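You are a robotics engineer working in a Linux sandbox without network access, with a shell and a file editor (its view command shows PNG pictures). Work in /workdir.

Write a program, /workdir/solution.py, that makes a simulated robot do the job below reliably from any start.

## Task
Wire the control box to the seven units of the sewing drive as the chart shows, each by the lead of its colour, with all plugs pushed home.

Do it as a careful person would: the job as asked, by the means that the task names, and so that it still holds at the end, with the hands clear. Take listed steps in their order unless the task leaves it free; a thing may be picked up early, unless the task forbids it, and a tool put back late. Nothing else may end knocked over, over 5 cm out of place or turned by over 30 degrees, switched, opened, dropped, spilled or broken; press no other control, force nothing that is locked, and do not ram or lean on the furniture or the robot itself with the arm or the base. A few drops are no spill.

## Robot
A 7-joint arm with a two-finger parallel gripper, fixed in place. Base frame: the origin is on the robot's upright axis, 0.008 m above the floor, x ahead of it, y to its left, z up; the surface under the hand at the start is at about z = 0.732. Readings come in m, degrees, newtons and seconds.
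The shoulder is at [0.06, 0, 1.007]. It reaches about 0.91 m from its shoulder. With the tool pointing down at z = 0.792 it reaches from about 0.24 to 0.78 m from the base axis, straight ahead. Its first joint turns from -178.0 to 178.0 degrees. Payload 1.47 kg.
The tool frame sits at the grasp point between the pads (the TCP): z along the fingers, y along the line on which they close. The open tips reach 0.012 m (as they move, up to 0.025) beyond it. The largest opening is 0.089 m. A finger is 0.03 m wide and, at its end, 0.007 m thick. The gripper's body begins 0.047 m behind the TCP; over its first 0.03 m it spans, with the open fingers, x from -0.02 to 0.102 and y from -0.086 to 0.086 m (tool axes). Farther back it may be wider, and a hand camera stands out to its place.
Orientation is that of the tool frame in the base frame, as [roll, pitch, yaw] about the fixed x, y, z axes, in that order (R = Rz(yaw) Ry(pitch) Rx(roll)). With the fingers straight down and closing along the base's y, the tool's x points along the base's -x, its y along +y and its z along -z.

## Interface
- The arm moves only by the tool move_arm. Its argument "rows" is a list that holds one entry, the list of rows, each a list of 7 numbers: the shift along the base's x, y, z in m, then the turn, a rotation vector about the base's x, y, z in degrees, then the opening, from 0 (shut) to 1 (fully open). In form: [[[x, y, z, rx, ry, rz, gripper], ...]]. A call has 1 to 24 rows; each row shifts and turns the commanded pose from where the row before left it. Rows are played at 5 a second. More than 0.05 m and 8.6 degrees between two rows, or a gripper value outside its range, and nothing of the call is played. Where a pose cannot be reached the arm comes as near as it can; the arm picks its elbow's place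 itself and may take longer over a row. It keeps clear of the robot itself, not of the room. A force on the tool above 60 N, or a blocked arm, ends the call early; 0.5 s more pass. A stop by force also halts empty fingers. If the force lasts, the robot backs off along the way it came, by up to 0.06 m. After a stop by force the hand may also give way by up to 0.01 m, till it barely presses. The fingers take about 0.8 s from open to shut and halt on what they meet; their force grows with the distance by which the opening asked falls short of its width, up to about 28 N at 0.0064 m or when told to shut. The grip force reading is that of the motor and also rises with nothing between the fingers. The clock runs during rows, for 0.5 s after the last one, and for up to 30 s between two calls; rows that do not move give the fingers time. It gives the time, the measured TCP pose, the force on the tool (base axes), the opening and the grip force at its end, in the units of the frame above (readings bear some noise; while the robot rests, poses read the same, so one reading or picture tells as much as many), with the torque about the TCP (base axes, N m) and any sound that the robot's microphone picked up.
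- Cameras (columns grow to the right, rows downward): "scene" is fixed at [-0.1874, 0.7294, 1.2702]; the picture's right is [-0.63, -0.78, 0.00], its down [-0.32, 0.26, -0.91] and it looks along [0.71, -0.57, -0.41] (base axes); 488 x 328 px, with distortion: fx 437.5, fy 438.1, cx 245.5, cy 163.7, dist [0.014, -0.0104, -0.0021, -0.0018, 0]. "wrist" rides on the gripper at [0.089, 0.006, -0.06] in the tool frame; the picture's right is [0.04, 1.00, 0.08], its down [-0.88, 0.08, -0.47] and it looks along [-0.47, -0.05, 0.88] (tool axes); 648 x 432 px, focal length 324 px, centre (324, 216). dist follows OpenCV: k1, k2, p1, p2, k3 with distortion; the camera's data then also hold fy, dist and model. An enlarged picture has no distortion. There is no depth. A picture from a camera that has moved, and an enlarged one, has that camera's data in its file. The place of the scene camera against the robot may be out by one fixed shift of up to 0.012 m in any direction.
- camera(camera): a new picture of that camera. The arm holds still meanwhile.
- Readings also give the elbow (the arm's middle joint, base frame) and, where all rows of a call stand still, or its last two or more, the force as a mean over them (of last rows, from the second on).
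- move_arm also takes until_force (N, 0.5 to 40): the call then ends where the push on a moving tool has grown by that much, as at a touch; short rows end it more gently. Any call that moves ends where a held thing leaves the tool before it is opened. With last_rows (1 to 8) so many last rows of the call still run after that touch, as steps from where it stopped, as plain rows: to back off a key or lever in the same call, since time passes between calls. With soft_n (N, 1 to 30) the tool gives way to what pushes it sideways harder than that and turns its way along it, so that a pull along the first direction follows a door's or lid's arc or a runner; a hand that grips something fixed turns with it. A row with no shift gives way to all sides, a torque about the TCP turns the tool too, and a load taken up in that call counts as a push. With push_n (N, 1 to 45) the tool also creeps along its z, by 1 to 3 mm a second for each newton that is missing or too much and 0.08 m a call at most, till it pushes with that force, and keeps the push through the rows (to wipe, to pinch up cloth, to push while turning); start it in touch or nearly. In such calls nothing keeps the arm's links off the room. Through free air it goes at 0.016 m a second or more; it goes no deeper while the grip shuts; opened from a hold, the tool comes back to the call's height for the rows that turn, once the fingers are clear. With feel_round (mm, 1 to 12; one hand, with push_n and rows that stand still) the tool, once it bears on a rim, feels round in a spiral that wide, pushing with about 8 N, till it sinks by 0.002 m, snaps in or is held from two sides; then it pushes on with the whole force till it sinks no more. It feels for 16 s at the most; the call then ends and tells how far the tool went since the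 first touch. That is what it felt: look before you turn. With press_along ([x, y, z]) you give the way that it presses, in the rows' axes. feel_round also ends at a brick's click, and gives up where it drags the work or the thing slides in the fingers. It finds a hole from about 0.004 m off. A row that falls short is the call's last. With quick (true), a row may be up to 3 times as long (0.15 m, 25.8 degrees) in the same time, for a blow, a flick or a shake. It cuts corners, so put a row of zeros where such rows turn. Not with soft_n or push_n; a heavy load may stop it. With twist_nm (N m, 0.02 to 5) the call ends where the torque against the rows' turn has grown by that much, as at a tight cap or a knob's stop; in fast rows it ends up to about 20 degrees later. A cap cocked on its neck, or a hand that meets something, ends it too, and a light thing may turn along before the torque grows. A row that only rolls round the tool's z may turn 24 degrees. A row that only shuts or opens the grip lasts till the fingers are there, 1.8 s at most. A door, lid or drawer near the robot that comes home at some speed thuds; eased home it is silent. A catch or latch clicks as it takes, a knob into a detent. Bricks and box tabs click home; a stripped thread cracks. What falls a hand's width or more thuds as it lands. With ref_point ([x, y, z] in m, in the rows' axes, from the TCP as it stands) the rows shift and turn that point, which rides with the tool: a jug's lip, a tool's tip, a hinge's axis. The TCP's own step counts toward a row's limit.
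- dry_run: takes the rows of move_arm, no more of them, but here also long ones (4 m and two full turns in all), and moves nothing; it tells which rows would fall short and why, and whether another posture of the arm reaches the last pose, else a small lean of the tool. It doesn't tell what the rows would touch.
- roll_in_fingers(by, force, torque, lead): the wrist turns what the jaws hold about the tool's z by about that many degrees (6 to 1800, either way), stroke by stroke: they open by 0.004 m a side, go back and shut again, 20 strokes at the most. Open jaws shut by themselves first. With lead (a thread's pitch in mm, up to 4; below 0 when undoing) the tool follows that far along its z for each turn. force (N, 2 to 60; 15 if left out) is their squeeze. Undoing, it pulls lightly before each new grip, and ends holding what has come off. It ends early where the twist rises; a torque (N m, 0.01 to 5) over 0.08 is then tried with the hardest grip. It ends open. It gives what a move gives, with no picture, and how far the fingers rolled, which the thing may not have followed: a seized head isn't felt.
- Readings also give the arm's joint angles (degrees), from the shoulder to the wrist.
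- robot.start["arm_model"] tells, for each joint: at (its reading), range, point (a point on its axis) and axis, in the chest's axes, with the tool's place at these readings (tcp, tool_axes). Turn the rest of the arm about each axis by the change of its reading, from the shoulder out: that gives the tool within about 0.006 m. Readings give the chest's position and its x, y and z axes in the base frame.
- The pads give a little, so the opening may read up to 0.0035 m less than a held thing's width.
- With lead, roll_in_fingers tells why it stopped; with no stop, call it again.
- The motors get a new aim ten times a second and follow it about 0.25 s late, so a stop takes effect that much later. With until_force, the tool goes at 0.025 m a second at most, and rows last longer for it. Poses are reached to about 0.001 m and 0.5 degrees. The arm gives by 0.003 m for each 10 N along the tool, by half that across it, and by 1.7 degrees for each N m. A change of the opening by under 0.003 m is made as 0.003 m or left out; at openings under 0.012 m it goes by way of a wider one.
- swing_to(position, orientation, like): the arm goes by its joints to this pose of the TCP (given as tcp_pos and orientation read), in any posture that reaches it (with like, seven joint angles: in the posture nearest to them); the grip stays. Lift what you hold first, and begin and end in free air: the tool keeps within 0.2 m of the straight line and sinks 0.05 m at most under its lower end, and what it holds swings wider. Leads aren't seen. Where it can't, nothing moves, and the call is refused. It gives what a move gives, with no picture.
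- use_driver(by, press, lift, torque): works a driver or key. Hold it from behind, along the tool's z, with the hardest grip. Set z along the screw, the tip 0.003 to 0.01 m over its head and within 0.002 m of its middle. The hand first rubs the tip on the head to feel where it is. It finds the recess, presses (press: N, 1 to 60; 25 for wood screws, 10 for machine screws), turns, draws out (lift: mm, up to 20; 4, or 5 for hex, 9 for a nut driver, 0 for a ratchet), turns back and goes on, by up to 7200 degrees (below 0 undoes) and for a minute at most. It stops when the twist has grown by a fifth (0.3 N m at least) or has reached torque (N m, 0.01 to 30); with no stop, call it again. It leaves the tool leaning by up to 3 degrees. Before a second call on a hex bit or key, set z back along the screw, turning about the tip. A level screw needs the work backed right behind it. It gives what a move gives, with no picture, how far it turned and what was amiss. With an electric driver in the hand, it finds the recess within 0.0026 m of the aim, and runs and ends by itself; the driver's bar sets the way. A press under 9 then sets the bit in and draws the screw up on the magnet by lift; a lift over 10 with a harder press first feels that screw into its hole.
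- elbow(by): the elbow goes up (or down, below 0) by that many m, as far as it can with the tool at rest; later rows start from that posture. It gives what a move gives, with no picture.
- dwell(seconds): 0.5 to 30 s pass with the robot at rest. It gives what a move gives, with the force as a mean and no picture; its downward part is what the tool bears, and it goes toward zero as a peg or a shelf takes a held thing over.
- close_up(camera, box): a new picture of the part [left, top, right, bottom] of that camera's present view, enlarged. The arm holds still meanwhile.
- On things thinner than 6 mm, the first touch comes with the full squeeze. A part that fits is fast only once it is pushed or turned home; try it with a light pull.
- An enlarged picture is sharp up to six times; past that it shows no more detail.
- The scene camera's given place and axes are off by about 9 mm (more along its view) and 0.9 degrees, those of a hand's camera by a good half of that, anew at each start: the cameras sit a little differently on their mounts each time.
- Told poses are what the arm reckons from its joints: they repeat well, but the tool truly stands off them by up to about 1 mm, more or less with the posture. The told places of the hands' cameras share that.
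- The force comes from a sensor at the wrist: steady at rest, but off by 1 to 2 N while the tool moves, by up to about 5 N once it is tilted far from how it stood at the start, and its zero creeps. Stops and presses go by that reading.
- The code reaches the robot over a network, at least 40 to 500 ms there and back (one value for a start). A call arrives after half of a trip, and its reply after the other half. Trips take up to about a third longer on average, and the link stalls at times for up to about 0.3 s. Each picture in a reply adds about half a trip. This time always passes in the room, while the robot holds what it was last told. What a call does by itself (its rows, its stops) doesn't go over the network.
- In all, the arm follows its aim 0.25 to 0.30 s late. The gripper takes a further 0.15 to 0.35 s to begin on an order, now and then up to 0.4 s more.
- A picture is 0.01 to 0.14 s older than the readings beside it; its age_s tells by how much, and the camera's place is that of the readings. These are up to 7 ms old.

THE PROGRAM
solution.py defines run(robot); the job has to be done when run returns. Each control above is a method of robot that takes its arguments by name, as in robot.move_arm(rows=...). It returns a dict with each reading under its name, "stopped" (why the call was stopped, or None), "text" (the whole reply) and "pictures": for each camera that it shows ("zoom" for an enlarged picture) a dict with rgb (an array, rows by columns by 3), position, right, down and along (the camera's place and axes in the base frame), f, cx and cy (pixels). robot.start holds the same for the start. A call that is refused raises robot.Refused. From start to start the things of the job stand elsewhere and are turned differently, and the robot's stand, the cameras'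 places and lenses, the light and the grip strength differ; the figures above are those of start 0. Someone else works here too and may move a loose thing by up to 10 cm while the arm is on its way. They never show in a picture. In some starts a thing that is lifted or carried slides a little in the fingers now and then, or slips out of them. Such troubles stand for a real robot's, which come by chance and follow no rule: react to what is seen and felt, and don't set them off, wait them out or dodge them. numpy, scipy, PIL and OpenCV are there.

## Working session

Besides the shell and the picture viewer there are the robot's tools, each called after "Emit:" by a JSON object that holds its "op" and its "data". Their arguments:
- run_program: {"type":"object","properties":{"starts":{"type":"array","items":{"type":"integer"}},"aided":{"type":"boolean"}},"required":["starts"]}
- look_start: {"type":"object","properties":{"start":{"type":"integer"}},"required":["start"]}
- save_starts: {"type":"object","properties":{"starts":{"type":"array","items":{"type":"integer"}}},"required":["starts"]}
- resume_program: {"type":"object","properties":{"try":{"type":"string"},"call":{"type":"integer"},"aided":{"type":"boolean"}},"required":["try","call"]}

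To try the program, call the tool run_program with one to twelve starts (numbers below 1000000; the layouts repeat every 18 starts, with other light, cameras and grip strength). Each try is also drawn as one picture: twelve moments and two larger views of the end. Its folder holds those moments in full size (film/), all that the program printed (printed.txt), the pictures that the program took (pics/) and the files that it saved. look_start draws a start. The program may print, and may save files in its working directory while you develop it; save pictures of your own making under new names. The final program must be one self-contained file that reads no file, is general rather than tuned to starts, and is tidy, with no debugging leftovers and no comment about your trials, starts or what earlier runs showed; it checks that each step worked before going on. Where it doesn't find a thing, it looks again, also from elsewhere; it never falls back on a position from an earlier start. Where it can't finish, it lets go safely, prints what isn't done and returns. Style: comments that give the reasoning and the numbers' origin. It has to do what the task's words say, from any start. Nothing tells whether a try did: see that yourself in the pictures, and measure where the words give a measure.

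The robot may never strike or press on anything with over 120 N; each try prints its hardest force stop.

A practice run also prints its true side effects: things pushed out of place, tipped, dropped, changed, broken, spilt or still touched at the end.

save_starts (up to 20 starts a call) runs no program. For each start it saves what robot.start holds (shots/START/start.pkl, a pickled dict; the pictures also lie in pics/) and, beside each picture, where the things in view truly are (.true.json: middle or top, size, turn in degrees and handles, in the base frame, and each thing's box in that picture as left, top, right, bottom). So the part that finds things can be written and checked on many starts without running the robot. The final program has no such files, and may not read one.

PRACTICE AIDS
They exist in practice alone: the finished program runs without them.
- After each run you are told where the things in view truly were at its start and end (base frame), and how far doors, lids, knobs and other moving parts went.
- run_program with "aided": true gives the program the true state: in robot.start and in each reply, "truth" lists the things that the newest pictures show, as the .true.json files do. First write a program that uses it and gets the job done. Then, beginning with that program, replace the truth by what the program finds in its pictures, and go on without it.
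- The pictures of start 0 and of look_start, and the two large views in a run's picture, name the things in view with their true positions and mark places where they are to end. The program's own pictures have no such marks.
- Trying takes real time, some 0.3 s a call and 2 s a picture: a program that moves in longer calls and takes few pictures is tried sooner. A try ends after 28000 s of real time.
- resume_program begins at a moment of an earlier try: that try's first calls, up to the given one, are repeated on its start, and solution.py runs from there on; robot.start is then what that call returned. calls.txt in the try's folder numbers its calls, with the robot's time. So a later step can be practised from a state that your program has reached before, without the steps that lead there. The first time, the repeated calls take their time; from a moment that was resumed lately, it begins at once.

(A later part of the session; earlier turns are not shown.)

```bash
cd /workdir && sed -n 30,150p src/h_job.py; cat src/g_hand.py
```

```text
        plugs = scene.plugs(socket.colour, socket.kind)
        for other in self.sockets:
            if (other.filled or other.half_in) and other.colour == socket.colour:
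                seen_at = scene.view.on_plane(scene.view.pixel(other.place - self.bench.inward * 0.016), self.bench.at(0, 0, 0.006))
                plugs = [plug for plug in plugs if np.linalg.norm(plug.middle - seen_at) > 0.025]
        return plugs

    def check_seated(self, socket, scenes):
        """A tug on a cord may have pulled its plug out again."""
        home = Plug(socket.colour, socket.kind, self.bench.size).at(socket.place - self.bench.inward * 0.014 * self.bench.size, self.bench.facing)
        fits = [scene.fit(home, (-2, 0, 2), np.arange(-0.012, 0.0031, 0.0005), np.linspace(-0.002, 0.002, 9))
                for scene in scenes if scene.view.shows(socket.place, 5)]
        log("seated" if socket.filled else "seatedno", socket.name, socket.colour, [(round(f.score, 2), round(float((f.middle - home.middle) @ home.ahead) * 1e3, 1)) for f in fits])  # DEV
        socket.half_in = None
        if fits:
            # A plug in its socket scores over 0.7, and these pictures place it to within 2 mm.
            plug = max(fits, key=lambda plug: plug.score)
            if socket.filled and (plug.score < 0.45 or (home.middle - plug.middle) @ home.ahead > 0.0035):
                log("UNSEATED", socket.name)  # DEV
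                socket.filled = False
            if not socket.filled and plug.score > 0.65 and not self.is_mistaken(plug):
                socket.half_in = home.at(home.middle + home.ahead * ((plug.middle - home.middle) @ home.ahead), home.pointing, plug.score)

    def is_mistaken(self, plug):
        return any(p.colour == plug.colour and np.linalg.norm(p.middle - plug.middle) < 0.012 for p in self.mistaken)

    def take_stock(self, views):
        scenes = [Scene(view, self.bench, self.palette) for view in views]
        self.layout, self.loose = Layout(self.bench), {}
        for scene in scenes:
            self.layout.add(scene)
        for socket in self.sockets:
            self.check_seated(socket, scenes)
        self.bench.plugged = [self.bench.locate(s.place)[0] for s in self.sockets if s.filled]
        for colour, socket in {s.colour: s for s in self.open_sockets()}.items():
            kept, wanted = [], len(self.open_sockets(colour))
            for plug in sorted((p for scene in scenes for p in self.plugs_in(scene, socket)), key=lambda p: -p.score):
                if plug.score > 0.55 and not self.is_mistaken(plug) and all(np.linalg.norm(plug.middle - p.middle) > 0.02 for p in kept):
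                    kept.append(plug)
            if len(kept) < wanted:
                # A plug that is in a gap, under other leads or over the edge is where its cord ends.
                end = self.layout.far_end(colour, kept[0].middle if kept else socket.mate.place)
                if end:
                    kept.append(Plug(colour, socket.kind, self.bench.size).at(*end))
            self.loose[colour] = kept[:wanted]
        log("stock", {c: [(*self.bench.locate(p.middle)[:2].round(3).tolist(), round(wrap(p.pointing - self.bench.facing)), round(p.score, 2)) for p in ps] for c, ps in self.loose.items()})  # DEV

    def look_closely(self, colour_socket, middle, side):
        """The plug near a place, from a hand's width above it. None if there is none."""
        # The camera stands 0.089 from the hand's axis. It should look down steeply, and not from behind the faces.
        left, out, _ = self.bench.locate(middle - heading(side) * 0.035)
        target = self.bench.at(left, max(out, 0.05, 0.082 * heading(side) @ self.bench.inward), 0)
        twist = np.clip(wrap(side - bearing(target)), -165, 165)
        side = bearing(target) + twist
        for tilt in range(0, 41, 10):   # leaning outward lengthens the reach
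            lean = heading(-90 - twist) * tilt
            axes = hand_axes(side, lean)
            place = target + axes[:, 2] * 0.135 / axes[2, 2]
            if self.arm.spare_reach(place, axes) > 0.005:
                break
        self.arm.travel(self.arm.within_reach(place, axes), side, lean, 0.02)
        for zoom in (2.4, 1.3):
            scene = Scene(self.arm.look(middle, zoom), self.bench, self.palette)
            self.layout.add(scene, newer=True)
            plugs = [plug for plug in self.plugs_in(scene, colour_socket) if plug.score > 0.45]
            log("close", colour_socket.colour, [(self.bench.locate(p.middle).round(4).tolist(), round(wrap(p.pointing - self.bench.facing)), round(p.score, 2), "E" * p.on_edge) for p in plugs])  # DEV
            if plugs:
                return max(plugs, key=lambda plug: plug.score - 3 * np.linalg.norm(plug.middle - middle))
        return None

    def feel_bench(self):
        """The bench's height, by a touch on a bare patch."""
        left, out, _ = np.moveaxis(self.bench.locate(self.layout.grid), -1, 0)
        merit = np.minimum(self.layout.room(), 0.035) - 0.02 * np.abs(left) - 0.05 * np.abs(out - 0.14) - (np.abs(out - 0.18) > 0.1)
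        spot = self.layout.grid[np.unravel_index(merit.argmax(), merit.shape)]
        self.arm.travel(spot + UP * 0.06, self.bench.facing, UPRIGHT, 0.018)
        self.arm.move(spot + UP * 0.036)
        if self.arm.move(spot + UP * 0.005, until_force=3):
            raise Trouble("the bench is not where the pictures put it")
        self.arm.ease()
        top = self.arm.place[2] - TIP - 0.0006
        log("bench felt", top - self.bench.origin[2])  # DEV
        self.arm.shift(UP * 0.06)
        return top

    # Choosing

    def open_sockets(self, colour=None):
        return [s for s in self.sockets if not s.filled and colour in (None, s.colour)]

    def choose(self):
        """The next plug and its socket.

        Leads near the faces go first, before cords hang over them. A lead's left end goes to its left
        socket, and of the two ends the one goes first that shoves the other less: the cords are stiff.
        """
        options = []
        for colour, plugs in self.loose.items():
            sockets = sorted(self.open_sockets(colour), key=lambda s: s.place @ self.bench.left)
            plugs = sorted(plugs, key=lambda p: (p.middle + 0.03 * p.ahead) @ self.bench.left)
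            if len(plugs) == 1 and len(sockets) == 2:
                sockets = [sockets[int(plugs[0].ahead @ self.bench.left > 0)]]
            nearest = min((self.bench.locate(p.middle)[1] for p in plugs), default=0)
            for plug, socket in zip(plugs, sockets):
                push = sum(np.linalg.norm(p.middle - plug.middle) - np.linalg.norm(p.middle - socket.place) for p in plugs if p is not plug)
                cost = nearest + 0.1 * self.bench.locate(plug.middle)[1] + 0.05 * max(push, -0.3 * push) - 0.1 * socket.mate.filled + 0.1 * socket.waits + 0.01 * socket.misses
                # A socket that is only reached by way of its mate goes first of all, while there is room beside that.
                cost += (pitch_for(self.arm, self.bench, socket.mate) is None) - (pitch_for(self.arm, self.bench, socket) is None) if len(sockets) == 2 else 0
                if socket.misses < 12:
                    options.append((cost, plug, socket))
        return min(options, key=lambda option: option[0])[1:] if options else (None, None)

    # Making room

    def spot_merit(self, plug, middles, pointings):
        """How good these places are for a plug to be picked up from."""
        spine = middles[:, None] + np.linspace(-0.028, 0.028, 7)[:, None] * heading(pointings)[:, None]
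        _, out, _ = np.moveaxis(self.bench.locate(spine), -1, 0)
        merit = np.minimum(self.layout.room(plug.colour)[self.layout.cells(spine)].min(1), 0.03)
        merit -= np.maximum(0, (0.14 if plug.on_edge else 0.085) - out.min(1)) + 2 * np.maximum(0, out.max(1) - self.bench.depth + 0.04)
        merit -= np.maximum(0, np.linalg.norm((middles - self.arm.shoulder)[:, :2], axis=1) - 0.67)


class Hand:
    """The handwork: picking up, laying down and plugging in."""

    def __init__(self, arm, bench):
        self.arm, self.bench = arm, bench
        self.tug = 8   # the pull in newtons at which a lead counts as caught

    def take(self, grasp, shallow=False):
        """Close the fingers on a thing that lies on the bench. Returns how far over the bench they were stopped."""
        arm = self.arm
        arm.move(grasp.place - grasp.way_in * 0.045 + UP * 0.03, grasp.side, grasp.lean, grasp.opening)
        arm.move(grasp.place - grasp.way_in * 0.045)
        arm.zero_force()
        aim = 0.005 if shallow else 0.0   # a shallow grip stays just over the cords
        for spreads in range(3):
            arm.move(grasp.place + grasp.way_in * (-aim or 0.004), until_force=3)
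            height = (arm.place - grasp.place)[2]
            if not aim + 0.002 < height < 0.016 or spreads == 2:
                break
            # A finger stands on another lead: draw that aside by opening, and come down anew.
            log("spread", height)  # DEV
            arm.engaged = True
            arm.shift(UP * (arm.force[2] - 2.5) * 0.0003)
            arm.grip(grasp.opening + 0.026 - 0.001 * min(abs(grasp.roll), 16))
            arm.shift(-grasp.way_in * 0.006)
            arm.grip(grasp.opening)
        arm.engaged = True
        if abs(grasp.roll) > 10 and not shallow:
            # The lower finger comes off the bench as it closes, so the hand can follow it down.
            arm.grip(grasp.width + 0.002)
            arm.shift(grasp.way_in * 0.004, until_force=3)
        if arm.reading["stopped"]:
            arm.ease()
            arm.shift(UP * 0.0004)
        arm.grip(0.0)
        log("take", grasp.pitch, grasp.roll, shallow, "height", height, "width", arm.width, "wanted", grasp.width)  # DEV
        return height

    def holds(self, width):
        return abs(self.arm.width - width) < 0.001

    def let_go(self, opening, away=UP, height=0.135):
        """Open and rise. A loop of cord that hangs on a finger slides off once the hand is high over its sockets."""
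        arm = self.arm
        arm.grip(opening)
        arm.engaged = False
        free = arm.shift(away * 0.03, until_force=5)
        for _ in range(8):
            if not free:
                log("SNAG", arm.force)  # DEV
                left, out, up = self.bench.locate(arm.aim + unit(arm.force * (1, 1, 0) + self.bench.inward) * 0.035)
                arm.move(self.bench.at(left, max(out, 0.08), up), until_force=8)
                height = 0.28
            place = np.array([*arm.aim[:2], self.bench.origin[2] + height])
            free = arm.move(arm.within_reach(place, arm.aim_axes), until_force=5)
            if free:
                break

    def set_down(self, grasp, pivot, shift, turn_by):
        """Carry what was gripped over the other leads and lay it down. If it is caught, lay it half way back and return False."""
        arm = self.arm
        start, side = arm.aim, arm.side
        end = pivot + shift + turn(UP, turn_by) @ (grasp.place - pivot)
        arm.shift(-grasp.way_in * 0.05, until_force=self.tug)
        free = arm.move(end + UP * 0.052, side + turn_by, until_force=self.tug)
        if not free:
            log("HELD FAST", arm.width)  # DEV
            end = np.array([*(arm.aim + start)[:2] / 2, end[2]])
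            arm.move(end + UP * 0.052, (side + arm.side) / 2, until_force=self.tug + 4)
        arm.move(np.array([*end[:2], min(start[2], end[2] + 0.006) + 0.001]), until_force=3)
        self.let_go(grasp.opening + 0.004, height=0.135 if free else 0.28)
        return free

    def roll_over(self, last):
        """Roll what is held about its own axis into the attitude of another grasp, and let it tip off the fingers."""
        arm = self.arm
        arm.shift(UP * 0.02, until_force=8)
        arm.move(last.place + UP * 0.02, last.side, last.lean)
        arm.zero_force()
        arm.move(last.place + UP * 0.001, until_force=3)
        self.let_go(last.opening, -last.way_in)

    def put_back(self, hold):
        """Draw the plug back from the faces and lay it down."""
        arm = self.arm
        left, out, _ = self.bench.locate(arm.aim)
        if out < 0.07:
            arm.shift(-self.bench.inward * 0.03, until_force=30)
        arm.ease()
        if arm.width > 0.002:
            lean = leaning(np.clip(hold.pitch, 0, 35), hold.roll)
            low = arm.within_reach(self.bench.at(left, max(out, 0.12), TIP - 0.002), hand_axes(arm.side), 0.03)
            arm.move(low + UP * 0.055, lean=lean, until_force=8)
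            arm.move(np.array([*arm.aim[:2], low[2]]), until_force=3)
            arm.shift(UP * 0.002)
        self.let_go(0.025)

    def press(self, home, force, least_gap):
        """Push toward `home` in small steps. Returns whether the plug stood the force before the gap had closed so far.

        The arm sags sideways as it pushes, which would cock the plug in the fingers. So each step also gives
        way to the force from the side, which would also jam the pin in its hole.
        """
        arm, inward = self.arm, self.bench.inward
        line, stalled, snapped = arm.place, 0, "snap" in arm.heard
        prof = []  # DEV
        for _ in range(45):
            strayed = arm.place - line
            aside = arm.force * 0.00035 - (strayed - np.clip(strayed, -0.003, 0.003))
            arm.shift(inward * min(0.0015, (force + arm.force @ inward) * 0.0004) + aside - inward * (aside @ inward))
            push = -arm.force @ inward
            prof.append("%.1f:%.0f(%.0f,%.0f)%s" % ((home - arm.place) @ inward * 1e3, push, arm.force @ self.bench.left, arm.force[2], "S" * ("snap" in arm.heard)))  # DEV
            if "snap" in arm.heard and not snapped:   # the catch takes a millimetre or two short of the stop
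                force, snapped = min(force, push + 8), True
            stalled = stalled + 1 if push > force - 2 else 0
            if stalled >= (1 if snapped else 3) or (home - arm.place) @ inward < least_gap:
                break
        log("profile", *prof, ((arm.place - home) @ self.bench.basis.T * 1e3).round(1))  # DEV
        return stalled > 0

    def carry(self, place, lean):
        """Bring the plug there, pointing at the faces. If a loop catches on it, try again high up, where that slides off."""
        arm = self.arm
        start, side = arm.aim, arm.side
        if arm.move(place, self.bench.facing, lean, until_force=self.tug) or arm.width < 0.005:
            return arm.width >= 0.005
        log("CARRY HIGH", arm.width, arm.force)  # DEV
        arm.move((start + arm.aim) / 2, (side + arm.side) / 2, until_force=self.tug + 4)
        arm.move(arm.within_reach(arm.aim + UP * 0.13, arm.aim_axes), until_force=5)
        above = arm.within_reach(np.array([*place[:2], arm.aim[2]]), hand_axes(self.bench.facing, lean))
        return arm.move(above, self.bench.facing, lean, until_force=self.tug) and arm.move(place, until_force=self.tug)

    def offer(self, hold, socket):
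        """Bring the plug to the socket and start its pin in the hole. Returns the hand's place for having it home, or None."""
        arm, inward, pin, width = self.arm, self.bench.inward, hold.plug.pin, self.arm.width
        home, roll = hold.seat(arm, self.bench, socket) or hold.seat(arm, self.bench, socket, -1.0)
        log("plug in", socket.name, socket.colour, hold.shoulder, hold.pitch, roll)  # DEV
        arm.engaged = False
        if not self.carry(home - inward * 0.055 + UP * 0.027, leaning(hold.pitch, roll)) or not self.holds(width):
            log("CARRY FAILED", arm.width, arm.reading["stopped"])  # DEV
            return None
        view = arm.look(arm.place + arm.axes @ hold.shoulder, 4)
        dump(f"hand{arm.reading['time']:06.0f}", (view, arm.place, arm.axes, hold.shoulder, hold.ahead, hold.plug, socket.name))  # DEV
        if not hold.measure(view, arm.place, arm.axes) or hold.pitch < -1:
            return None
        hold.pitch = max(hold.pitch, LEAST_PITCH - 3)   # the hole forgives a few degrees
        seat = hold.seat(arm, self.bench, socket) or hold.seat(arm, self.bench, socket, 0.004)
        if seat is None:
            return None
        home, roll = seat
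        start = home - inward * (pin + 0.003)
        arm.move(start + UP * 0.015, lean=leaning(hold.pitch, roll))
        arm.move(start - inward * 0.001)
        arm.move(start)
        arm.zero_force()
        arm.engaged, arm.heard = True, ""
        # The pin's tapered nose finds the hole from 1.4 mm off. If it lands on the face instead, try round about.
        for left, up in ((0, 0), (0, 1), (0, -1), (1, 0), (-1, 0), (0, 2), (0, -2), (1, 1), (-1, 1), (1, -1), (-1, -1), (0, 3), (0, -3)):
            if left or up:
                arm.shift(-inward * 0.008)
                arm.move(start + 0.0018 * (left * self.bench.left + up * UP))
            # A pin in a tight hole goes deeper under a firmer push; one on the face does not.
            if not self.press(home, 6, pin - 0.003) or not self.press(arm.place, 15, -0.0009):
                return home if self.holds(width) else None
        return None

    def regrip(self, hold, new, opening, closing=0.0):
        """Change the grip on a plug whose pin is far enough in to bear it."""
        arm = self.arm
        arm.ease()
        shoulder = arm.place + arm.axes @ hold.shoulder
        lean = leaning(new.pitch, new.roll)
        arm.grip(opening)
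        arm.move(shoulder - hand_axes(self.bench.facing, lean) @ new.shoulder, self.bench.facing, lean, step=0.008)
        arm.grip(closing)
        log("regrip", arm.width, arm.force)  # DEV
        return new

    def lean_at(self, hold, station, socket):
        """Get a leaning grip on a flat plug, for a socket that is otherwise out of reach.

        The bench leaves the fingers no room for that, so the plug is stuck half way into a nearer
        socket and taken anew across its corners, which lie about 35 degrees from level.
        """
        home = self.offer(hold, station)
        if home is None:
            return None
        self.press(home, 7, 0.005)
        hold = self.regrip(hold, Hold.by_corner(hold.plug, 0.005, 0, 22, 33 * socket.outward), 0.023)
        self.arm.shift(-self.bench.inward * 0.04, step=0.003)
        self.arm.shift(UP * 0.03 - self.bench.inward * 0.02)
        return hold if self.arm.width > hold.plug.width else None

    def push_from_behind(self, hold, socket):
        """For a plug that slides in the fingers before it is home: close them behind its body and push on that."""
        arm, plug = self.arm, hold.plug
        log("REAR PUSH")  # DEV
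        arm.ease()
        # How far it has slid is not known, so take it to be hardly in, and feel forward for the body.
        gap = (socket.place - arm.place - arm.axes @ hold.shoulder) @ self.bench.inward
        hold.shoulder = hold.shoulder + hold.ahead * min(0.0, gap - plug.pin + 0.001)
        behind = Hold.by_corner(plug, 0.028 * plug.size, 0.0025, hold.pitch, -np.degrees(np.arcsin(arm.aim_axes[2, 1])))
        self.regrip(hold, behind, arm.width + 0.004, 0.008)
        home = socket.place - arm.aim_axes @ behind.shoulder
        self.press(home, 5, -0.004)
        arm.grip(0.0)
        self.press(home, 20 if "snap" in arm.heard else 46, -0.005)

    def push_home(self, hold, socket, home):
        """Push a plug whose pin is started till it snaps in, and let go. Returns whether it did."""
        arm = self.arm
        firm = self.press(home, 8 if socket.name == "port 3" and not socket.misses else 36, max(-0.003, 0.0015 - hold.overhang))
        if socket.name == "port 3" and not socket.misses: arm.ease(); self.release(hold); return False  # DEV
        if not (firm and "snap" in arm.heard):
            self.push_from_behind(hold, socket)
        log("RESULT", socket.name, socket.colour, "snap" in arm.heard)  # DEV
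        arm.ease()
        if "snap" in arm.heard:
            self.release(hold)
        return "snap" in arm.heard

    def release(self, hold):
        """Leave a plug in its socket, by a way that passes its neighbours and the housing."""
        arm = self.arm
        self.let_go(max(arm.width, hold.plug.width) + 0.007, unit(UP - arm.axes[:, 2]) if abs(arm.axes[2, 1]) < 0.1 else -arm.axes[:, 2])

    def plug_in(self, plug, grasp, socket, station):
        """Put the plug that has just been gripped into the socket, by way of a station if need be. Returns whether it snapped home."""
        arm, inward = self.arm, self.bench.inward
        hold, ready = Hold.from_bench(plug, grasp, arm.place), True
        arm.shift(-grasp.way_in * 0.06 - inward * max(0.0, 0.06 - self.bench.locate(arm.aim)[1]) * 0.5, until_force=self.tug)
        if station is not socket:
            leaning_hold = self.lean_at(hold, station, socket)
            hold, ready = leaning_hold or hold, leaning_hold is not None
        home = self.offer(hold, socket) if ready else None
        if home is not None and self.push_home(hold, socket, home):
            return True
        if socket.name == "port 3" and not socket.misses and home is not None: return False  # DEV
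        self.put_back(hold)
        return False

    def reseat(self, plug, socket):
        """Take hold of a plug that sticks half in its socket and push it home. If it does not snap, it is taken out."""
        arm = self.arm
        pitch = pitch_for(arm, self.bench, socket)
        hold = Hold.by_corner(plug, 0.0055, 0.003, pitch, 0.0) if pitch else Hold.by_corner(plug, 0.005, 0, 22, 33 * socket.outward)
        home, roll = hold.seat(arm, self.bench, socket) or hold.seat(arm, self.bench, socket, -1.0)
        lean = leaning(hold.pitch, roll)
        place, axes = home + plug.shoulder - socket.place, hand_axes(self.bench.facing, lean)
        arm.travel(arm.within_reach(place + UP * 0.1, axes), self.bench.facing, lean, plug.width + 0.009)
        arm.move(place - axes[:, 2] * 0.025)
        if arm.move(place, until_force=5):
            arm.engaged, arm.heard = True, ""
            arm.grip(0.0)
        log("RESEAT", arm.width, arm.force)  # DEV
        if not plug.width - 0.002 < arm.width < plug.width + 0.005:
            self.release(hold)
            return False
        if self.push_home(hold, socket, home):
            return True
        self.put_back(hold)
        return False
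```

```bash
cd /workdir && cat src/e_leads.py src/f_grasp.py src/f_hold.py
```

```text
# The plugs as close pictures measure them. The body: length, width and height.
BODIES = {"flat": (0.0255, 0.0142, 0.0115), "jack": (0.028, 0.0114, 0.0114), "barrel": (0.028, 0.0114, 0.0114)}
# The pin: length, width and height, then the width and height of its tip, to which it tapers over the length NOSE.
PINS = {"flat": (0.0126, 0.0114, 0.0072, 0.0103, 0.003), "jack": (0.0131, 0.0033, 0.0033, 0.002, 0.002), "barrel": (0.0087, 0.0052, 0.0052, 0.0031, 0.0031)}
NOSE = 0.0021


class Plug:
    """A plug that lies loose: the middle of its body, and the bearing that its pin points to."""

    def __init__(self, colour, kind, size, on_edge=False):
        self.colour, self.kind, self.size, self.on_edge = colour, kind, size, on_edge
        self.length, self.width, self.height = size * np.array(BODIES[kind])
        if on_edge:   # a flat plug on its narrow side
            self.width, self.height = self.height, self.width
        self.pin = size * PINS[kind][0]

    def at(self, middle, pointing, score=0.0):
        plug = Plug(self.colour, self.kind, self.size, self.on_edge)
        plug.middle, plug.pointing, plug.score = middle, pointing, score
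        plug.ahead, plug.across = heading(pointing), heading(pointing + 90)
        plug.shoulder = middle + plug.ahead * 0.014 * self.size
        return plug


class Palette:
    """What the colours look like in this room."""

    def __init__(self, bench, views):
        self.hues, self.grey = dict(HUES), 0.0
        tints = [self.tint(view, bench)[0] for view in views]
        face = bench.at(np.linspace(-0.1, 0.1, 30)[None], 0, np.array([[0.015], [0.025]]))
        samples = np.concatenate([view.sample(face, np.dstack([t.real, t.imag]))[view.shows(face, 2)] for view, t in zip(views, tints)])
        self.grey = complex(*np.median(samples, 0))
        vivid = np.concatenate([t[(np.abs(t) > 0.55) & self.tint(view, bench)[2]] for view, t in zip(views, tints)])
        hues = np.degrees(np.angle(vivid))
        for _ in range(4):
            nearest = self.nearest(hues)
            for k, (name, hue) in enumerate(self.hues.items()):
                if np.sum(nearest == k) > 50:
                    self.hues[name] = hue + float(np.median(wrap(hues[nearest == k] - hue)))

    def nearest(self, hues):
        table = np.abs(wrap(np.arange(360.0)[:, None] - list(self.hues.values()))).argmin(1)
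        return table[np.round(hues).astype(int) % 360]

    @staticmethod
    def tint(view, bench):
        """Saturation and hue as one complex number, the picture divided by the bench's colour, and where the bench is."""
        pixels = np.stack(np.meshgrid(*(np.arange(n) + 0.5 for n in view.size)), -1)
        left, out, _ = np.moveaxis(bench.locate(view.on_plane(pixels, bench.origin)), -1, 0)
        rgb = cv2.GaussianBlur(view.rgb.astype(np.float32), (0, 0), 0.7) + 1.0
        top = (out > 0) & (out < bench.depth) & (np.abs(left) < 0.6) & (view.ray(pixels)[..., 2] < 0)
        usual = np.percentile(rgb[top].max(1), 70) if top.any() else 255.0
        top &= rgb.max(2) > 0.4 * usual   # the fingers are black
        scaled = rgb / (np.median(rgb[top], 0) if top.any() else usual)
        hue, saturation, value = np.moveaxis(cv2.cvtColor(scaled.astype(np.float32), cv2.COLOR_RGB2HSV), -1, 0)
        return (saturation * np.clip(value / 0.15 - 1.6, 0, 1) * np.exp(1j * np.radians(hue))).astype(np.complex64), scaled, top


class Scene:
    """A picture of the bench, sorted into one map for each lead's colour."""

    def __init__(self, view, bench, palette):
        self.view, self.bench = view, bench
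        self.scale = view.f / np.linalg.norm(view.on_plane(view.size / 2, bench.origin) - view.place)   # pixels a metre
        tint, scaled, self.top = palette.tint(view, bench)
        # Gloss, metal and the grey housings all lie between the bench's colour and grey.
        paler = np.clip((tint * np.conj(palette.grey)).real / max(abs(palette.grey) ** 2, 1e-6), 0, 1) * palette.grey
        vivid = np.clip((np.abs(tint - paler) - 0.13) / 0.22, 0, 1).astype(np.float32)
        nearest = palette.nearest(np.degrees(np.angle(tint)))
        self.maps = {name: vivid * (nearest == k) for k, name in enumerate(palette.hues)}
        self.vivid = vivid
        self.hidden = cv2.dilate(cv2.morphologyEx((scaled.max(2) < 0.36).astype(np.float32), cv2.MORPH_OPEN, disc(0.004 * self.scale)), disc(2))
        # White stands out best in blue. It is judged against the bench close by, which has glare and shadows.
        light = np.log(scaled[..., 2]).astype(np.float32)
        bare = cv2.erode((self.top & (vivid < 0.2)).astype(np.float32), disc(2))
        small, weight = (cv2.resize(image, None, fx=500 / self.scale, fy=500 / self.scale, interpolation=cv2.INTER_AREA) for image in (light * bare, bare))
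        round_about = cv2.GaussianBlur(small, (0, 0), 8) / (cv2.GaussianBlur(weight, (0, 0), 8) + 1e-4)
        ground = cv2.medianBlur(np.clip((small + (1 - weight) * round_about) * 100 + 150, 0, 255).astype(np.uint8), 21)
        ground = cv2.resize(cv2.GaussianBlur(ground.astype(np.float32), (0, 0), 2), tuple(view.size)) / 100 - 1.5
        self.maps["white"] = np.clip((light - ground) / 0.2, -0.6, 2.0) * (1 - vivid) * (1 - self.hidden)

    def fit(self, plug, turns, alongs, asides, gap=0.0008):
        """The plug, turned and shifted by those of the given amounts that lay its outline best on the edges of its colour."""
        colour, kind, middle, length, width, height = plug.colour, plug.kind, plug.middle, plug.length, plug.width, plug.height
        pointings, along, aside = (a.ravel() for a in np.meshgrid(plug.pointing + np.array(turns), alongs, asides, indexing="ij"))
        ahead = heading(pointings)
        across = np.cross(UP, ahead)
        middles = middle + along[:, None] * ahead + aside[:, None] * across
        # Seen aslant, the body covers more of the bench.
        slant = (middle - self.view.place) / (self.view.place - middle)[2]
        half_length = length / 2 + 0.4 * height * np.abs(ahead @ slant)
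        half_width = width / 2 + height / 2 * np.abs(across @ slant) if kind == "flat" else width / 2 * np.hypot(1, across @ slant)
        # Outline points: shares of the half length and width, metres to add to them, the outward normal.
        outline = [(x, y, 0, 0, 0, y) for x in np.linspace(-0.8, 0.8, 6) for y in (-1, 1)]
        outline += [(x, y * 0.75, 0, 0, x, 0) for x in (-1, 1, 1) for y in (-1, 1)]
        outline += [(-1, 0, -back, y * half, 0, y) for back, half in ((0.003, 0.0034), (0.007, 0.0028), (0.012, 0.0023)) for y in (-1, 1)]
        x, y, more_x, more_y, normal_x, normal_y = np.array(outline).T
        x, y = x * half_length[:, None] + more_x, y * half_width[:, None] + more_y
        gap = max(gap, 1.3 / self.scale)
        inner, outer = (self.view.sample(middles[:, None] + (x + way * gap * normal_x)[..., None] * ahead[:, None]
                                         + (y + way * gap * normal_y)[..., None] * across[:, None], self.maps[colour]) for way in (-1, 1))
        steps = 1.25 * (inner - outer) / np.sqrt(0.56 + (inner - outer) ** 2)
        # A cord can match one flank, but not both.
        scores = steps.mean(1) - 0.4 * np.abs(steps[:, 0:12:2].mean(1) - steps[:, 1:12:2].mean(1))
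        if colour == "white":
            scores -= self.view.sample(middles[:, None] + np.linspace(-0.01, 0.01, 5)[:, None] * ahead[:, None], self.vivid).mean(1)
        best = scores.argmax()
        return plug.at(middles[best], float(pointings[best]), float(scores[best]))

    def plugs(self, colour, kind):
        """The plugs of a colour that lie on the bench, the plainest first."""
        # Blurred by 3.5 mm, a body keeps nine tenths of its colour and a cord less than half.
        blurred = cv2.GaussianBlur(np.minimum(self.maps[colour], 1.0), (0, 0), 0.0035 * self.scale)
        if colour == "white":   # in glare it is no lighter than the bench, only lighter than its own shadow
            blurred = 1.2 * blurred - cv2.GaussianBlur(blurred, (0, 0), 0.005 * self.scale) + 0.42 - self.vivid
        peaks = (blurred == cv2.dilate(blurred, np.ones((int(0.008 * self.scale) | 1,) * 2))) & (blurred > 0.5)
        rows, columns = np.nonzero(peaks)
        places = self.view.on_plane(np.stack([columns, rows], 1) + 0.5, self.bench.at(0, 0, 0.006))
        left, out, _ = self.bench.locate(places).T
        usable = np.flatnonzero((out > 0) & (out < self.bench.depth + 0.012) & (np.abs(left) < 0.62))
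        found, tried = [], []
        for k in usable[np.argsort(-blurred[rows, columns][usable])]:
            if len(tried) < 40 and all(np.linalg.norm(places[k] - other) > 0.008 for other in tried):
                tried.append(places[k])
                for on_edge in (False, True) if kind == "flat" else (False,):
                    plug = Plug(colour, kind, self.bench.size, on_edge).at(places[k], 0.0)
                    plug = self.fit(plug, np.arange(0, 360, 10), np.linspace(-0.009, 0.009, 7), np.linspace(-0.002, 0.002, 5), 0.0016)
                    if plug.score > 0.25:
                        steps = np.linspace(-1, 1, 5)
                        plug = self.fit(plug, np.concatenate([6 * steps, 180 + 6 * steps]), np.linspace(-0.007, 0.007, 15), 0.001 * steps, 0.001)
                        found.append(self.fit(plug, 2 * steps, 0.0007 * steps, 0.0004 * steps))
        kept = []
        for plug in sorted(found, key=lambda plug: -plug.score):
            spine = plug.middle + np.linspace(-0.022, 0.018, 12)[None, :, None] * plug.ahead
            whole = self.view.shows(spine, 0.006 * self.scale).all() and self.view.sample(spine, self.hidden).max() < 0.5
            if whole and all(np.linalg.norm(plug.middle - other.middle) > 0.016 for other in kept):
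                kept.append(plug)
        return kept


class Layout:
    """Where the leads lie: a map of the bench for each colour, at a millimetre a pixel."""

    HALF = 0.65

    def __init__(self, bench):
        self.bench = bench
        self.grid = bench.at(np.arange(-self.HALF, self.HALF, 0.001)[None], np.arange(0.0, bench.depth + 0.01, 0.001)[:, None], 0.003)
        self.maps = {colour: np.zeros(self.grid.shape[:2], np.float32) for colour in (*HUES, "white")}
        self.detail, self.bodies = np.zeros(self.grid.shape[:2]), {}

    def add(self, scene, newer=False):
        view = scene.view
        detail = view.shows(self.grid, 3) * (view.sample(self.grid, scene.hidden) < 0.5) / np.linalg.norm(self.grid - view.place, axis=2)
        better = detail > (0 if newer else self.detail)
        self.detail[better] = detail[better]
        for colour, layer in self.maps.items():
            seen = view.sample(self.grid, scene.maps[colour].astype(np.float32))
            if colour == "white":   # a white cord has darker bench on both sides, a patch of glare has not
                seen = 1.5 * cv2.morphologyEx(cv2.GaussianBlur(seen, (0, 0), 0.8), cv2.MORPH_TOPHAT, disc(8)) - 0.45
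                seen -= cv2.dilate(view.sample(self.grid, scene.vivid), disc(2))
            seen[int(self.bench.depth * 1000) - 2:] = 0   # the floor
            layer[better] = np.clip(seen, 0, 1)[better]
            # The thick parts are plugs. Their pins have no colour, so each is lengthened by a pin at both ends.
            self.bodies[colour] = cv2.morphologyEx((layer > 0.5).astype(np.uint8), cv2.MORPH_OPEN, disc(4))
            for contour in cv2.findContours(self.bodies[colour], cv2.RETR_EXTERNAL, cv2.CHAIN_APPROX_SIMPLE)[0]:
                centre, sides, angle = cv2.minAreaRect(contour)
                if max(sides) > 18:
                    corners = cv2.boxPoints((centre, [side + 22 if side == max(sides) else side / 2 for side in sides], angle))
                    cv2.fillConvexPoly(self.bodies[colour], corners.round().astype(np.int32), 1)

    def cells(self, points):
        left, out, _ = np.moveaxis(self.bench.locate(points), -1, 0)
        return (np.clip(np.round(out * 1000), 0, self.grid.shape[0] - 1).astype(int),
                np.clip(np.round((left + self.HALF) * 1000), 0, self.grid.shape[1] - 1).astype(int))

    def taken(self, but=None):
        """Where anything lies, but for the lead of one colour."""
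        return (sum(layer for colour, layer in self.maps.items() if colour != but) > 0.5).astype(np.uint8)

    def room(self, but=None):
        """The distance from each place to the nearest lead."""
        return cv2.distanceTransform(1 - cv2.morphologyEx(self.taken(but), cv2.MORPH_OPEN, np.ones((2, 2))), cv2.DIST_L2, 3) * 0.001

    def far_end(self, colour, start):
        """Where a lead is last seen, going along it from near `start`, and its bearing there. None if it is not seen."""
        seen = cv2.morphologyEx((self.maps[colour] > 0.5).astype(np.uint8), cv2.MORPH_OPEN, np.ones((2, 2)))
        _, pieces = cv2.connectedComponents(seen)
        points = self.grid[::2, ::2][((seen > 0) & (np.bincount(pieces.ravel())[pieces] > 60))[::2, ::2]]
        if len(points) < 40:
            return None
        # Jumps of up to 7 cm bridge other leads that lie along it, but cost more than keeping to the cord.
        gaps = np.linalg.norm(points[:, None] - points, axis=2)
        ways = dijkstra(gaps ** 1.2 * (gaps < 0.07), indices=np.linalg.norm(points - start, axis=1).argmin())
        end = points[np.where(np.isfinite(ways), ways, 0).argmax()]
        return end, bearing(end - points[np.linalg.norm(points - end, axis=1) < 0.03].mean(0))

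    def follow(self, plug):
        """Points 5 mm apart along a plug's cord, each with its bearing toward the plug and whether it is seen.

        Many paths grow side by side. They gain on the cord, lose on the bare bench and in bends, and pass free under other leads.
        """
        own, other = (cv2.GaussianBlur(layer.astype(np.float32), (0, 0), 1.2) for layer in (self.maps[plug.colour], self.taken(plug.colour)))
        gain = np.maximum(1.5 * own, 0.5 * np.maximum(other, self.detail == 0)) - 0.5
        paths = (plug.middle - plug.ahead * (plug.length / 2 + 0.008))[None, None]
        ways, totals, turns = np.array([plug.pointing + 180]), np.zeros(1), np.arange(-32, 33, 8)
        best_total, best = 0.0, paths[0]
        for _ in range(80):
            parents = np.repeat(np.arange(len(ways)), len(turns))
            ways = (ways[:, None] + turns).ravel()
            ends = paths[parents, -1] + 0.005 * heading(ways)
            totals = (totals[:, None] - 0.6 * (turns / 32) ** 2).ravel() + gain[self.cells(ends)]
            order = np.argsort(-totals)
            _, distinct = np.unique(np.round(np.column_stack([ends[:, :2] / 0.003, ways / 16]))[order], axis=0, return_index=True)
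            kept = order[np.sort(distinct)[:200]]
            paths, ways, totals = np.concatenate([paths[parents[kept]], ends[kept, None]], 1), ways[kept], totals[kept]
            if totals[0] > best_total:
                best_total, best = totals[0], paths[0]
        return [(best[k], bearing(best[max(k - 2, 0)] - best[k + 2]), own[self.cells(best[k])] > 0.4) for k in range(1, len(best) - 2)]


TIP = 0.0249      # how far the finger tips reach beyond the TCP at narrow openings
CORNER = np.array([0.015, 0.0, TIP])   # their corner on the camera's side
LEAST_PITCH = 7   # while plugging in, the camera is over the housing: this lifts it clear of the lamp's neck
CORD = 0.0045     # a cord's thickness
SLACK = 0.42      # how far apart a lead's ends may be taken: its cord is about 0.47 long


def hand_outline(opening):
    """Points on the outside of the fingers, their knuckles and the gripper's body up to the wrist, in the tool frame."""
    half = opening / 2
    # Half the size along x and y, and the height over the tips.
    profile = np.array([(0.015, half + 0.007, 0), (0.015, half + 0.014, 0.012), (0.015, half + 0.014, 0.048), (0.008, 0.046, 0.06),
                        (0.008, 0.06, 0.067), (0.008, 0.06, 0.072), (0.028, 0.042, 0.072), (0.028, 0.042, 0.15), (0.05, 0.05, 0.2), (0.05, 0.05, 0.3)])
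    x, y, height = np.concatenate([np.linspace(a, b, 8) for a, b in zip(profile, profile[1:])]).T
    return np.concatenate([np.stack([i * x, j * y, TIP - height], 1) for i in (-1, -0.33, 0.33, 1) for j in (-1, -0.33, 0.33, 1)])


class Grasp:
    """The hand with its fingers down on the bench, on either side of a point on the axis of a plug or a cord."""

    def __init__(self, bench, point, side, width, pitch=0.0, roll=0.0):
        self.bench, self.point, self.side, self.width, self.pitch, self.roll = bench, point, side, width, pitch, roll
        self.lean = leaning(pitch, roll)
        self.axes = hand_axes(side, self.lean)
        self.way_in = turn(heading(side), roll) @ -UP
        self.opening = width + 0.007
        self.place = self.place_at(self.opening)

    def place_at(self, opening):
        """Where the TCP is when the lowest corner of the fingers, open that far, meets the bench."""
        rise = 0.015 * abs(self.axes[2, 0]) + (opening / 2 + 0.007) * abs(self.axes[2, 1])
        tips = self.point + self.way_in * (self.bench.origin[2] + rise - self.point[2]) / self.way_in[2]
        return tips - TIP * self.axes[:, 2]

    def possible(self, arm):
        """Whether the arm gets there, with the hand clear of the housings (0.081 high) and of the lamp and the chart behind them."""
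        if abs(wrap(self.side - bearing(self.place))) > 168:
            return False
        if min(arm.spare_reach(self.place - self.way_in * lift, self.axes) for lift in (0, 0.04)) < 0.005:
            return False
        left, out, up = self.bench.locate(self.place + hand_outline(self.opening) @ self.axes.T).T
        # A plug in its socket stands out 0.045 with its sleeve.
        if any(np.any((np.abs(left - plugged) < 0.007) & (out < 0.048) & (up < 0.052)) for plugged in self.bench.plugged):
            return False
        return out[up < 0.083].min() > 0.002 and out[up < 0.2].min() > -0.05 and out.min() > -0.15

    def clutter(self, layout, colour):
        """The square millimetres of leads that the fingers would come down on, or sweep up as they close. Plugs count fourfold."""
        slope = np.radians(max(self.pitch, 1.0))
        heel = -0.015 * np.cos(slope)
        along = np.arange(heel - 0.002 - 0.005 * np.tan(slope), heel + min(0.032, 0.007 / np.tan(slope)), 0.001)
        aside = np.arange(0.0, self.opening / 2 + 0.0085, 0.001)
        aside = np.concatenate([aside, -aside[1:]])
        cells = layout.cells(self.point + along[:, None, None] * heading(self.side) + aside[:, None] * heading(self.side + 90))
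        own = (layout.maps[colour][cells] > 0.5) & (np.abs(aside) > self.width / 2 + 0.004)
        other = sum(layer[cells] for name, layer in layout.maps.items() if name != colour) > 0.5
        bodies = sum(layer[cells] for name, layer in layout.bodies.items() if name != colour) > 0
        return int(np.sum(own + np.maximum(other, 4 * bodies) * (np.abs(aside) > self.width / 2)))


def plug_grasp(bench, plug, pitch, roll=0.0):
    """The grip for plugging in: the fingers end 5.5 mm behind the plug's shoulder, so that they stay off the face."""
    return Grasp(bench, plug.shoulder - plug.ahead * (0.0055 + 0.015 * np.cos(np.radians(pitch))), plug.pointing, plug.width, pitch, roll)


def pitch_for(arm, bench, socket):
    """The least pitch of a grip on the bench with which the arm reaches the socket. None if there is none."""
    plug = Plug(socket.colour, socket.kind, bench.size).at(bench.at(0, 0.2, 0.006), 0.0)
    for pitch in range(LEAST_PITCH, 38, 3):
        grasp = plug_grasp(bench, plug, pitch)
        if Hold.from_bench(plug, grasp, grasp.place).seat(arm, bench, socket, 0.016):
            return pitch
    return None


def attitudes(pitches, most_roll):
    """Pairs of pitch and roll, the most upright first. Roll costs more, as it leaves a shallower grip."""
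    return sorted(((pitch, roll) for pitch in pitches for roll in range(-most_roll, most_roll + 1, 4)), key=lambda a: abs(a[0]) + 2 * abs(a[1]))


class Hold:
    """How a plug sits between the fingers: its shoulder in the tool frame, and the hand's lean when the plug is level."""

    def __init__(self, plug, shoulder, pitch, roll=0.0):
        self.plug, self.shoulder, self.pitch, self.roll = plug, shoulder, pitch, roll

    @classmethod
    def from_bench(cls, plug, grasp, place):
        """After a grasp with the TCP at this place. The fingers push the plug into their middle."""
        shoulder = np.array([*plug.shoulder[:2], grasp.bench.origin[2] + plug.height / 2]) - place
        closing = grasp.axes[:, 1]
        return cls(plug, grasp.axes.T @ (shoulder - plug.across * (shoulder @ closing) / (plug.across @ closing)), grasp.pitch)

    @classmethod
    def by_corner(cls, plug, behind, below, pitch, roll):
        """With the front corner of the finger tips that far behind the shoulder and below the plug's axis."""
        return cls(plug, CORNER + turn((0, -1, 0), pitch) @ (behind, 0, -below), pitch, roll)

    @property
    def ahead(self):
        return turn((0, -1, 0), self.pitch)[:, 0]

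    @property
    def overhang(self):
        """How far the shoulder is ahead of the fingers."""
        return (self.shoulder - CORNER) @ self.ahead

    def seat(self, arm, bench, socket, spare=0.012):
        """The hand's place and roll with the plug home, or None if that is out of reach. A round plug may be rolled."""
        for more in (0,) if self.plug.kind == "flat" else range(0, 31, 5):
            roll = self.roll + more * socket.outward
            axes = hand_axes(bench.facing, leaning(self.pitch, roll))
            if arm.spare_reach(socket.place - axes @ self.shoulder, axes) > spare:
                return socket.place - axes @ self.shoulder, roll
        return None

    def front_edges(self):
        """The edges of the pin and the shoulder that the camera sees, as short strokes: along, aside, up."""
        length, width, height, tip_width, tip_height = self.plug.size * np.array(PINS[self.plug.kind])

        def arc(along, diameter, reach, count):
            angles = np.radians(np.linspace(-reach, reach, count))
            return np.stack([along + 0 * angles, diameter / 2 * np.sin(angles), diameter / 2 * np.cos(angles)], 1)

        if self.plug.kind == "flat":
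            top, creases = height / 2, ((0, height), (length - NOSE, height), (length, tip_height), (length, -tip_height))
            lines = [np.linspace((along, -0.4 * tip_width, up / 2), (along, 0.4 * tip_width, up / 2), 8) for along, up in creases]
        else:
            top, lines = 0.0, [arc(0, self.plug.width, 145, 24), arc(0, width, 80, 8), arc(length, tip_width, 180, 15)]
        lines += [np.linspace((0.002, aside, top), (length - NOSE, aside, top), 6) for aside in (-width / 2, width / 2)]
        return np.concatenate([np.stack([line[:-1], line[1:]], 1) for line in lines])

    def measure(self, view, place, axes):
        """Fit those edges to a picture, as the plug may have lain aslant or slid. Returns whether they fit."""
        picture = cv2.GaussianBlur(np.log(view.rgb + np.float32(30)), (0, 0), 0.8)
        shoulder, across, edges = place + axes @ self.shoulder, axes[:, 1], self.front_edges()
        ray = unit(shoulder - view.place)
        slides = np.stack([np.cross(across, ray), across, ray])

        def scores(poses):
            pitch = np.radians(poses[:, 3:])
            ahead = np.cos(pitch) * axes[:, 0] + np.sin(pitch) * axes[:, 2]
            frames = turn((1, 0, 0), -self.roll) @ np.stack([ahead, across + 0 * ahead, np.cross(across, ahead)], 1)
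            strokes = view.pixel((shoulder + poses[:, :3] @ slides)[:, None, None] + edges @ frames[:, None]) - 0.5
            normals = (strokes[:, :, 1] - strokes[:, :, 0])[..., ::-1] * (1, -1)
            normals *= 1.5 / np.linalg.norm(normals, axis=-1, keepdims=True)
            one, other = (cv2.remap(picture, (strokes.mean(2) + way * normals).astype(np.float32), None, cv2.INTER_LINEAR) for way in (-1, 1))
            contrast = np.linalg.norm(one - other, axis=-1)
            return (contrast / (contrast + 0.15)).mean(1)

        def best_near(pose, steps, counts):
            poses = pose + np.stack(np.meshgrid(*(np.arange(-n, n + 1) * step for step, n in zip(steps, counts))), -1).reshape(-1, 4)
            return poses[scores(poses).argmax()]

        fits = []
        for farther in (-0.002, 0.001):
            pose = best_near(np.array([0, 0, farther, self.pitch]), (2e-4, 2.5e-4, 0, 2), (30, 3, 0, 13))
            for size in (1, 1, 0.5):
                pose = best_near(pose, size * np.array([8e-5, 8e-5, 1e-3, 1]), (2, 2, 2, 3))
            fits.append(pose)
        merits = scores(np.array(fits))
        pose = fits[merits.argmax()]
        log("held", self.plug.colour, pose[:3] * 1e3, pose[3] - self.pitch, float(merits.max()))  # DEV
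        # The distance is too uncertain to use. Of all the slides that look alike, one along the plug is likeliest.
        self.shoulder, self.pitch = self.shoulder + self.ahead * pose[0] / (axes @ self.ahead @ slides[0]), pose[3]
        return merits.max() > 0.42
```

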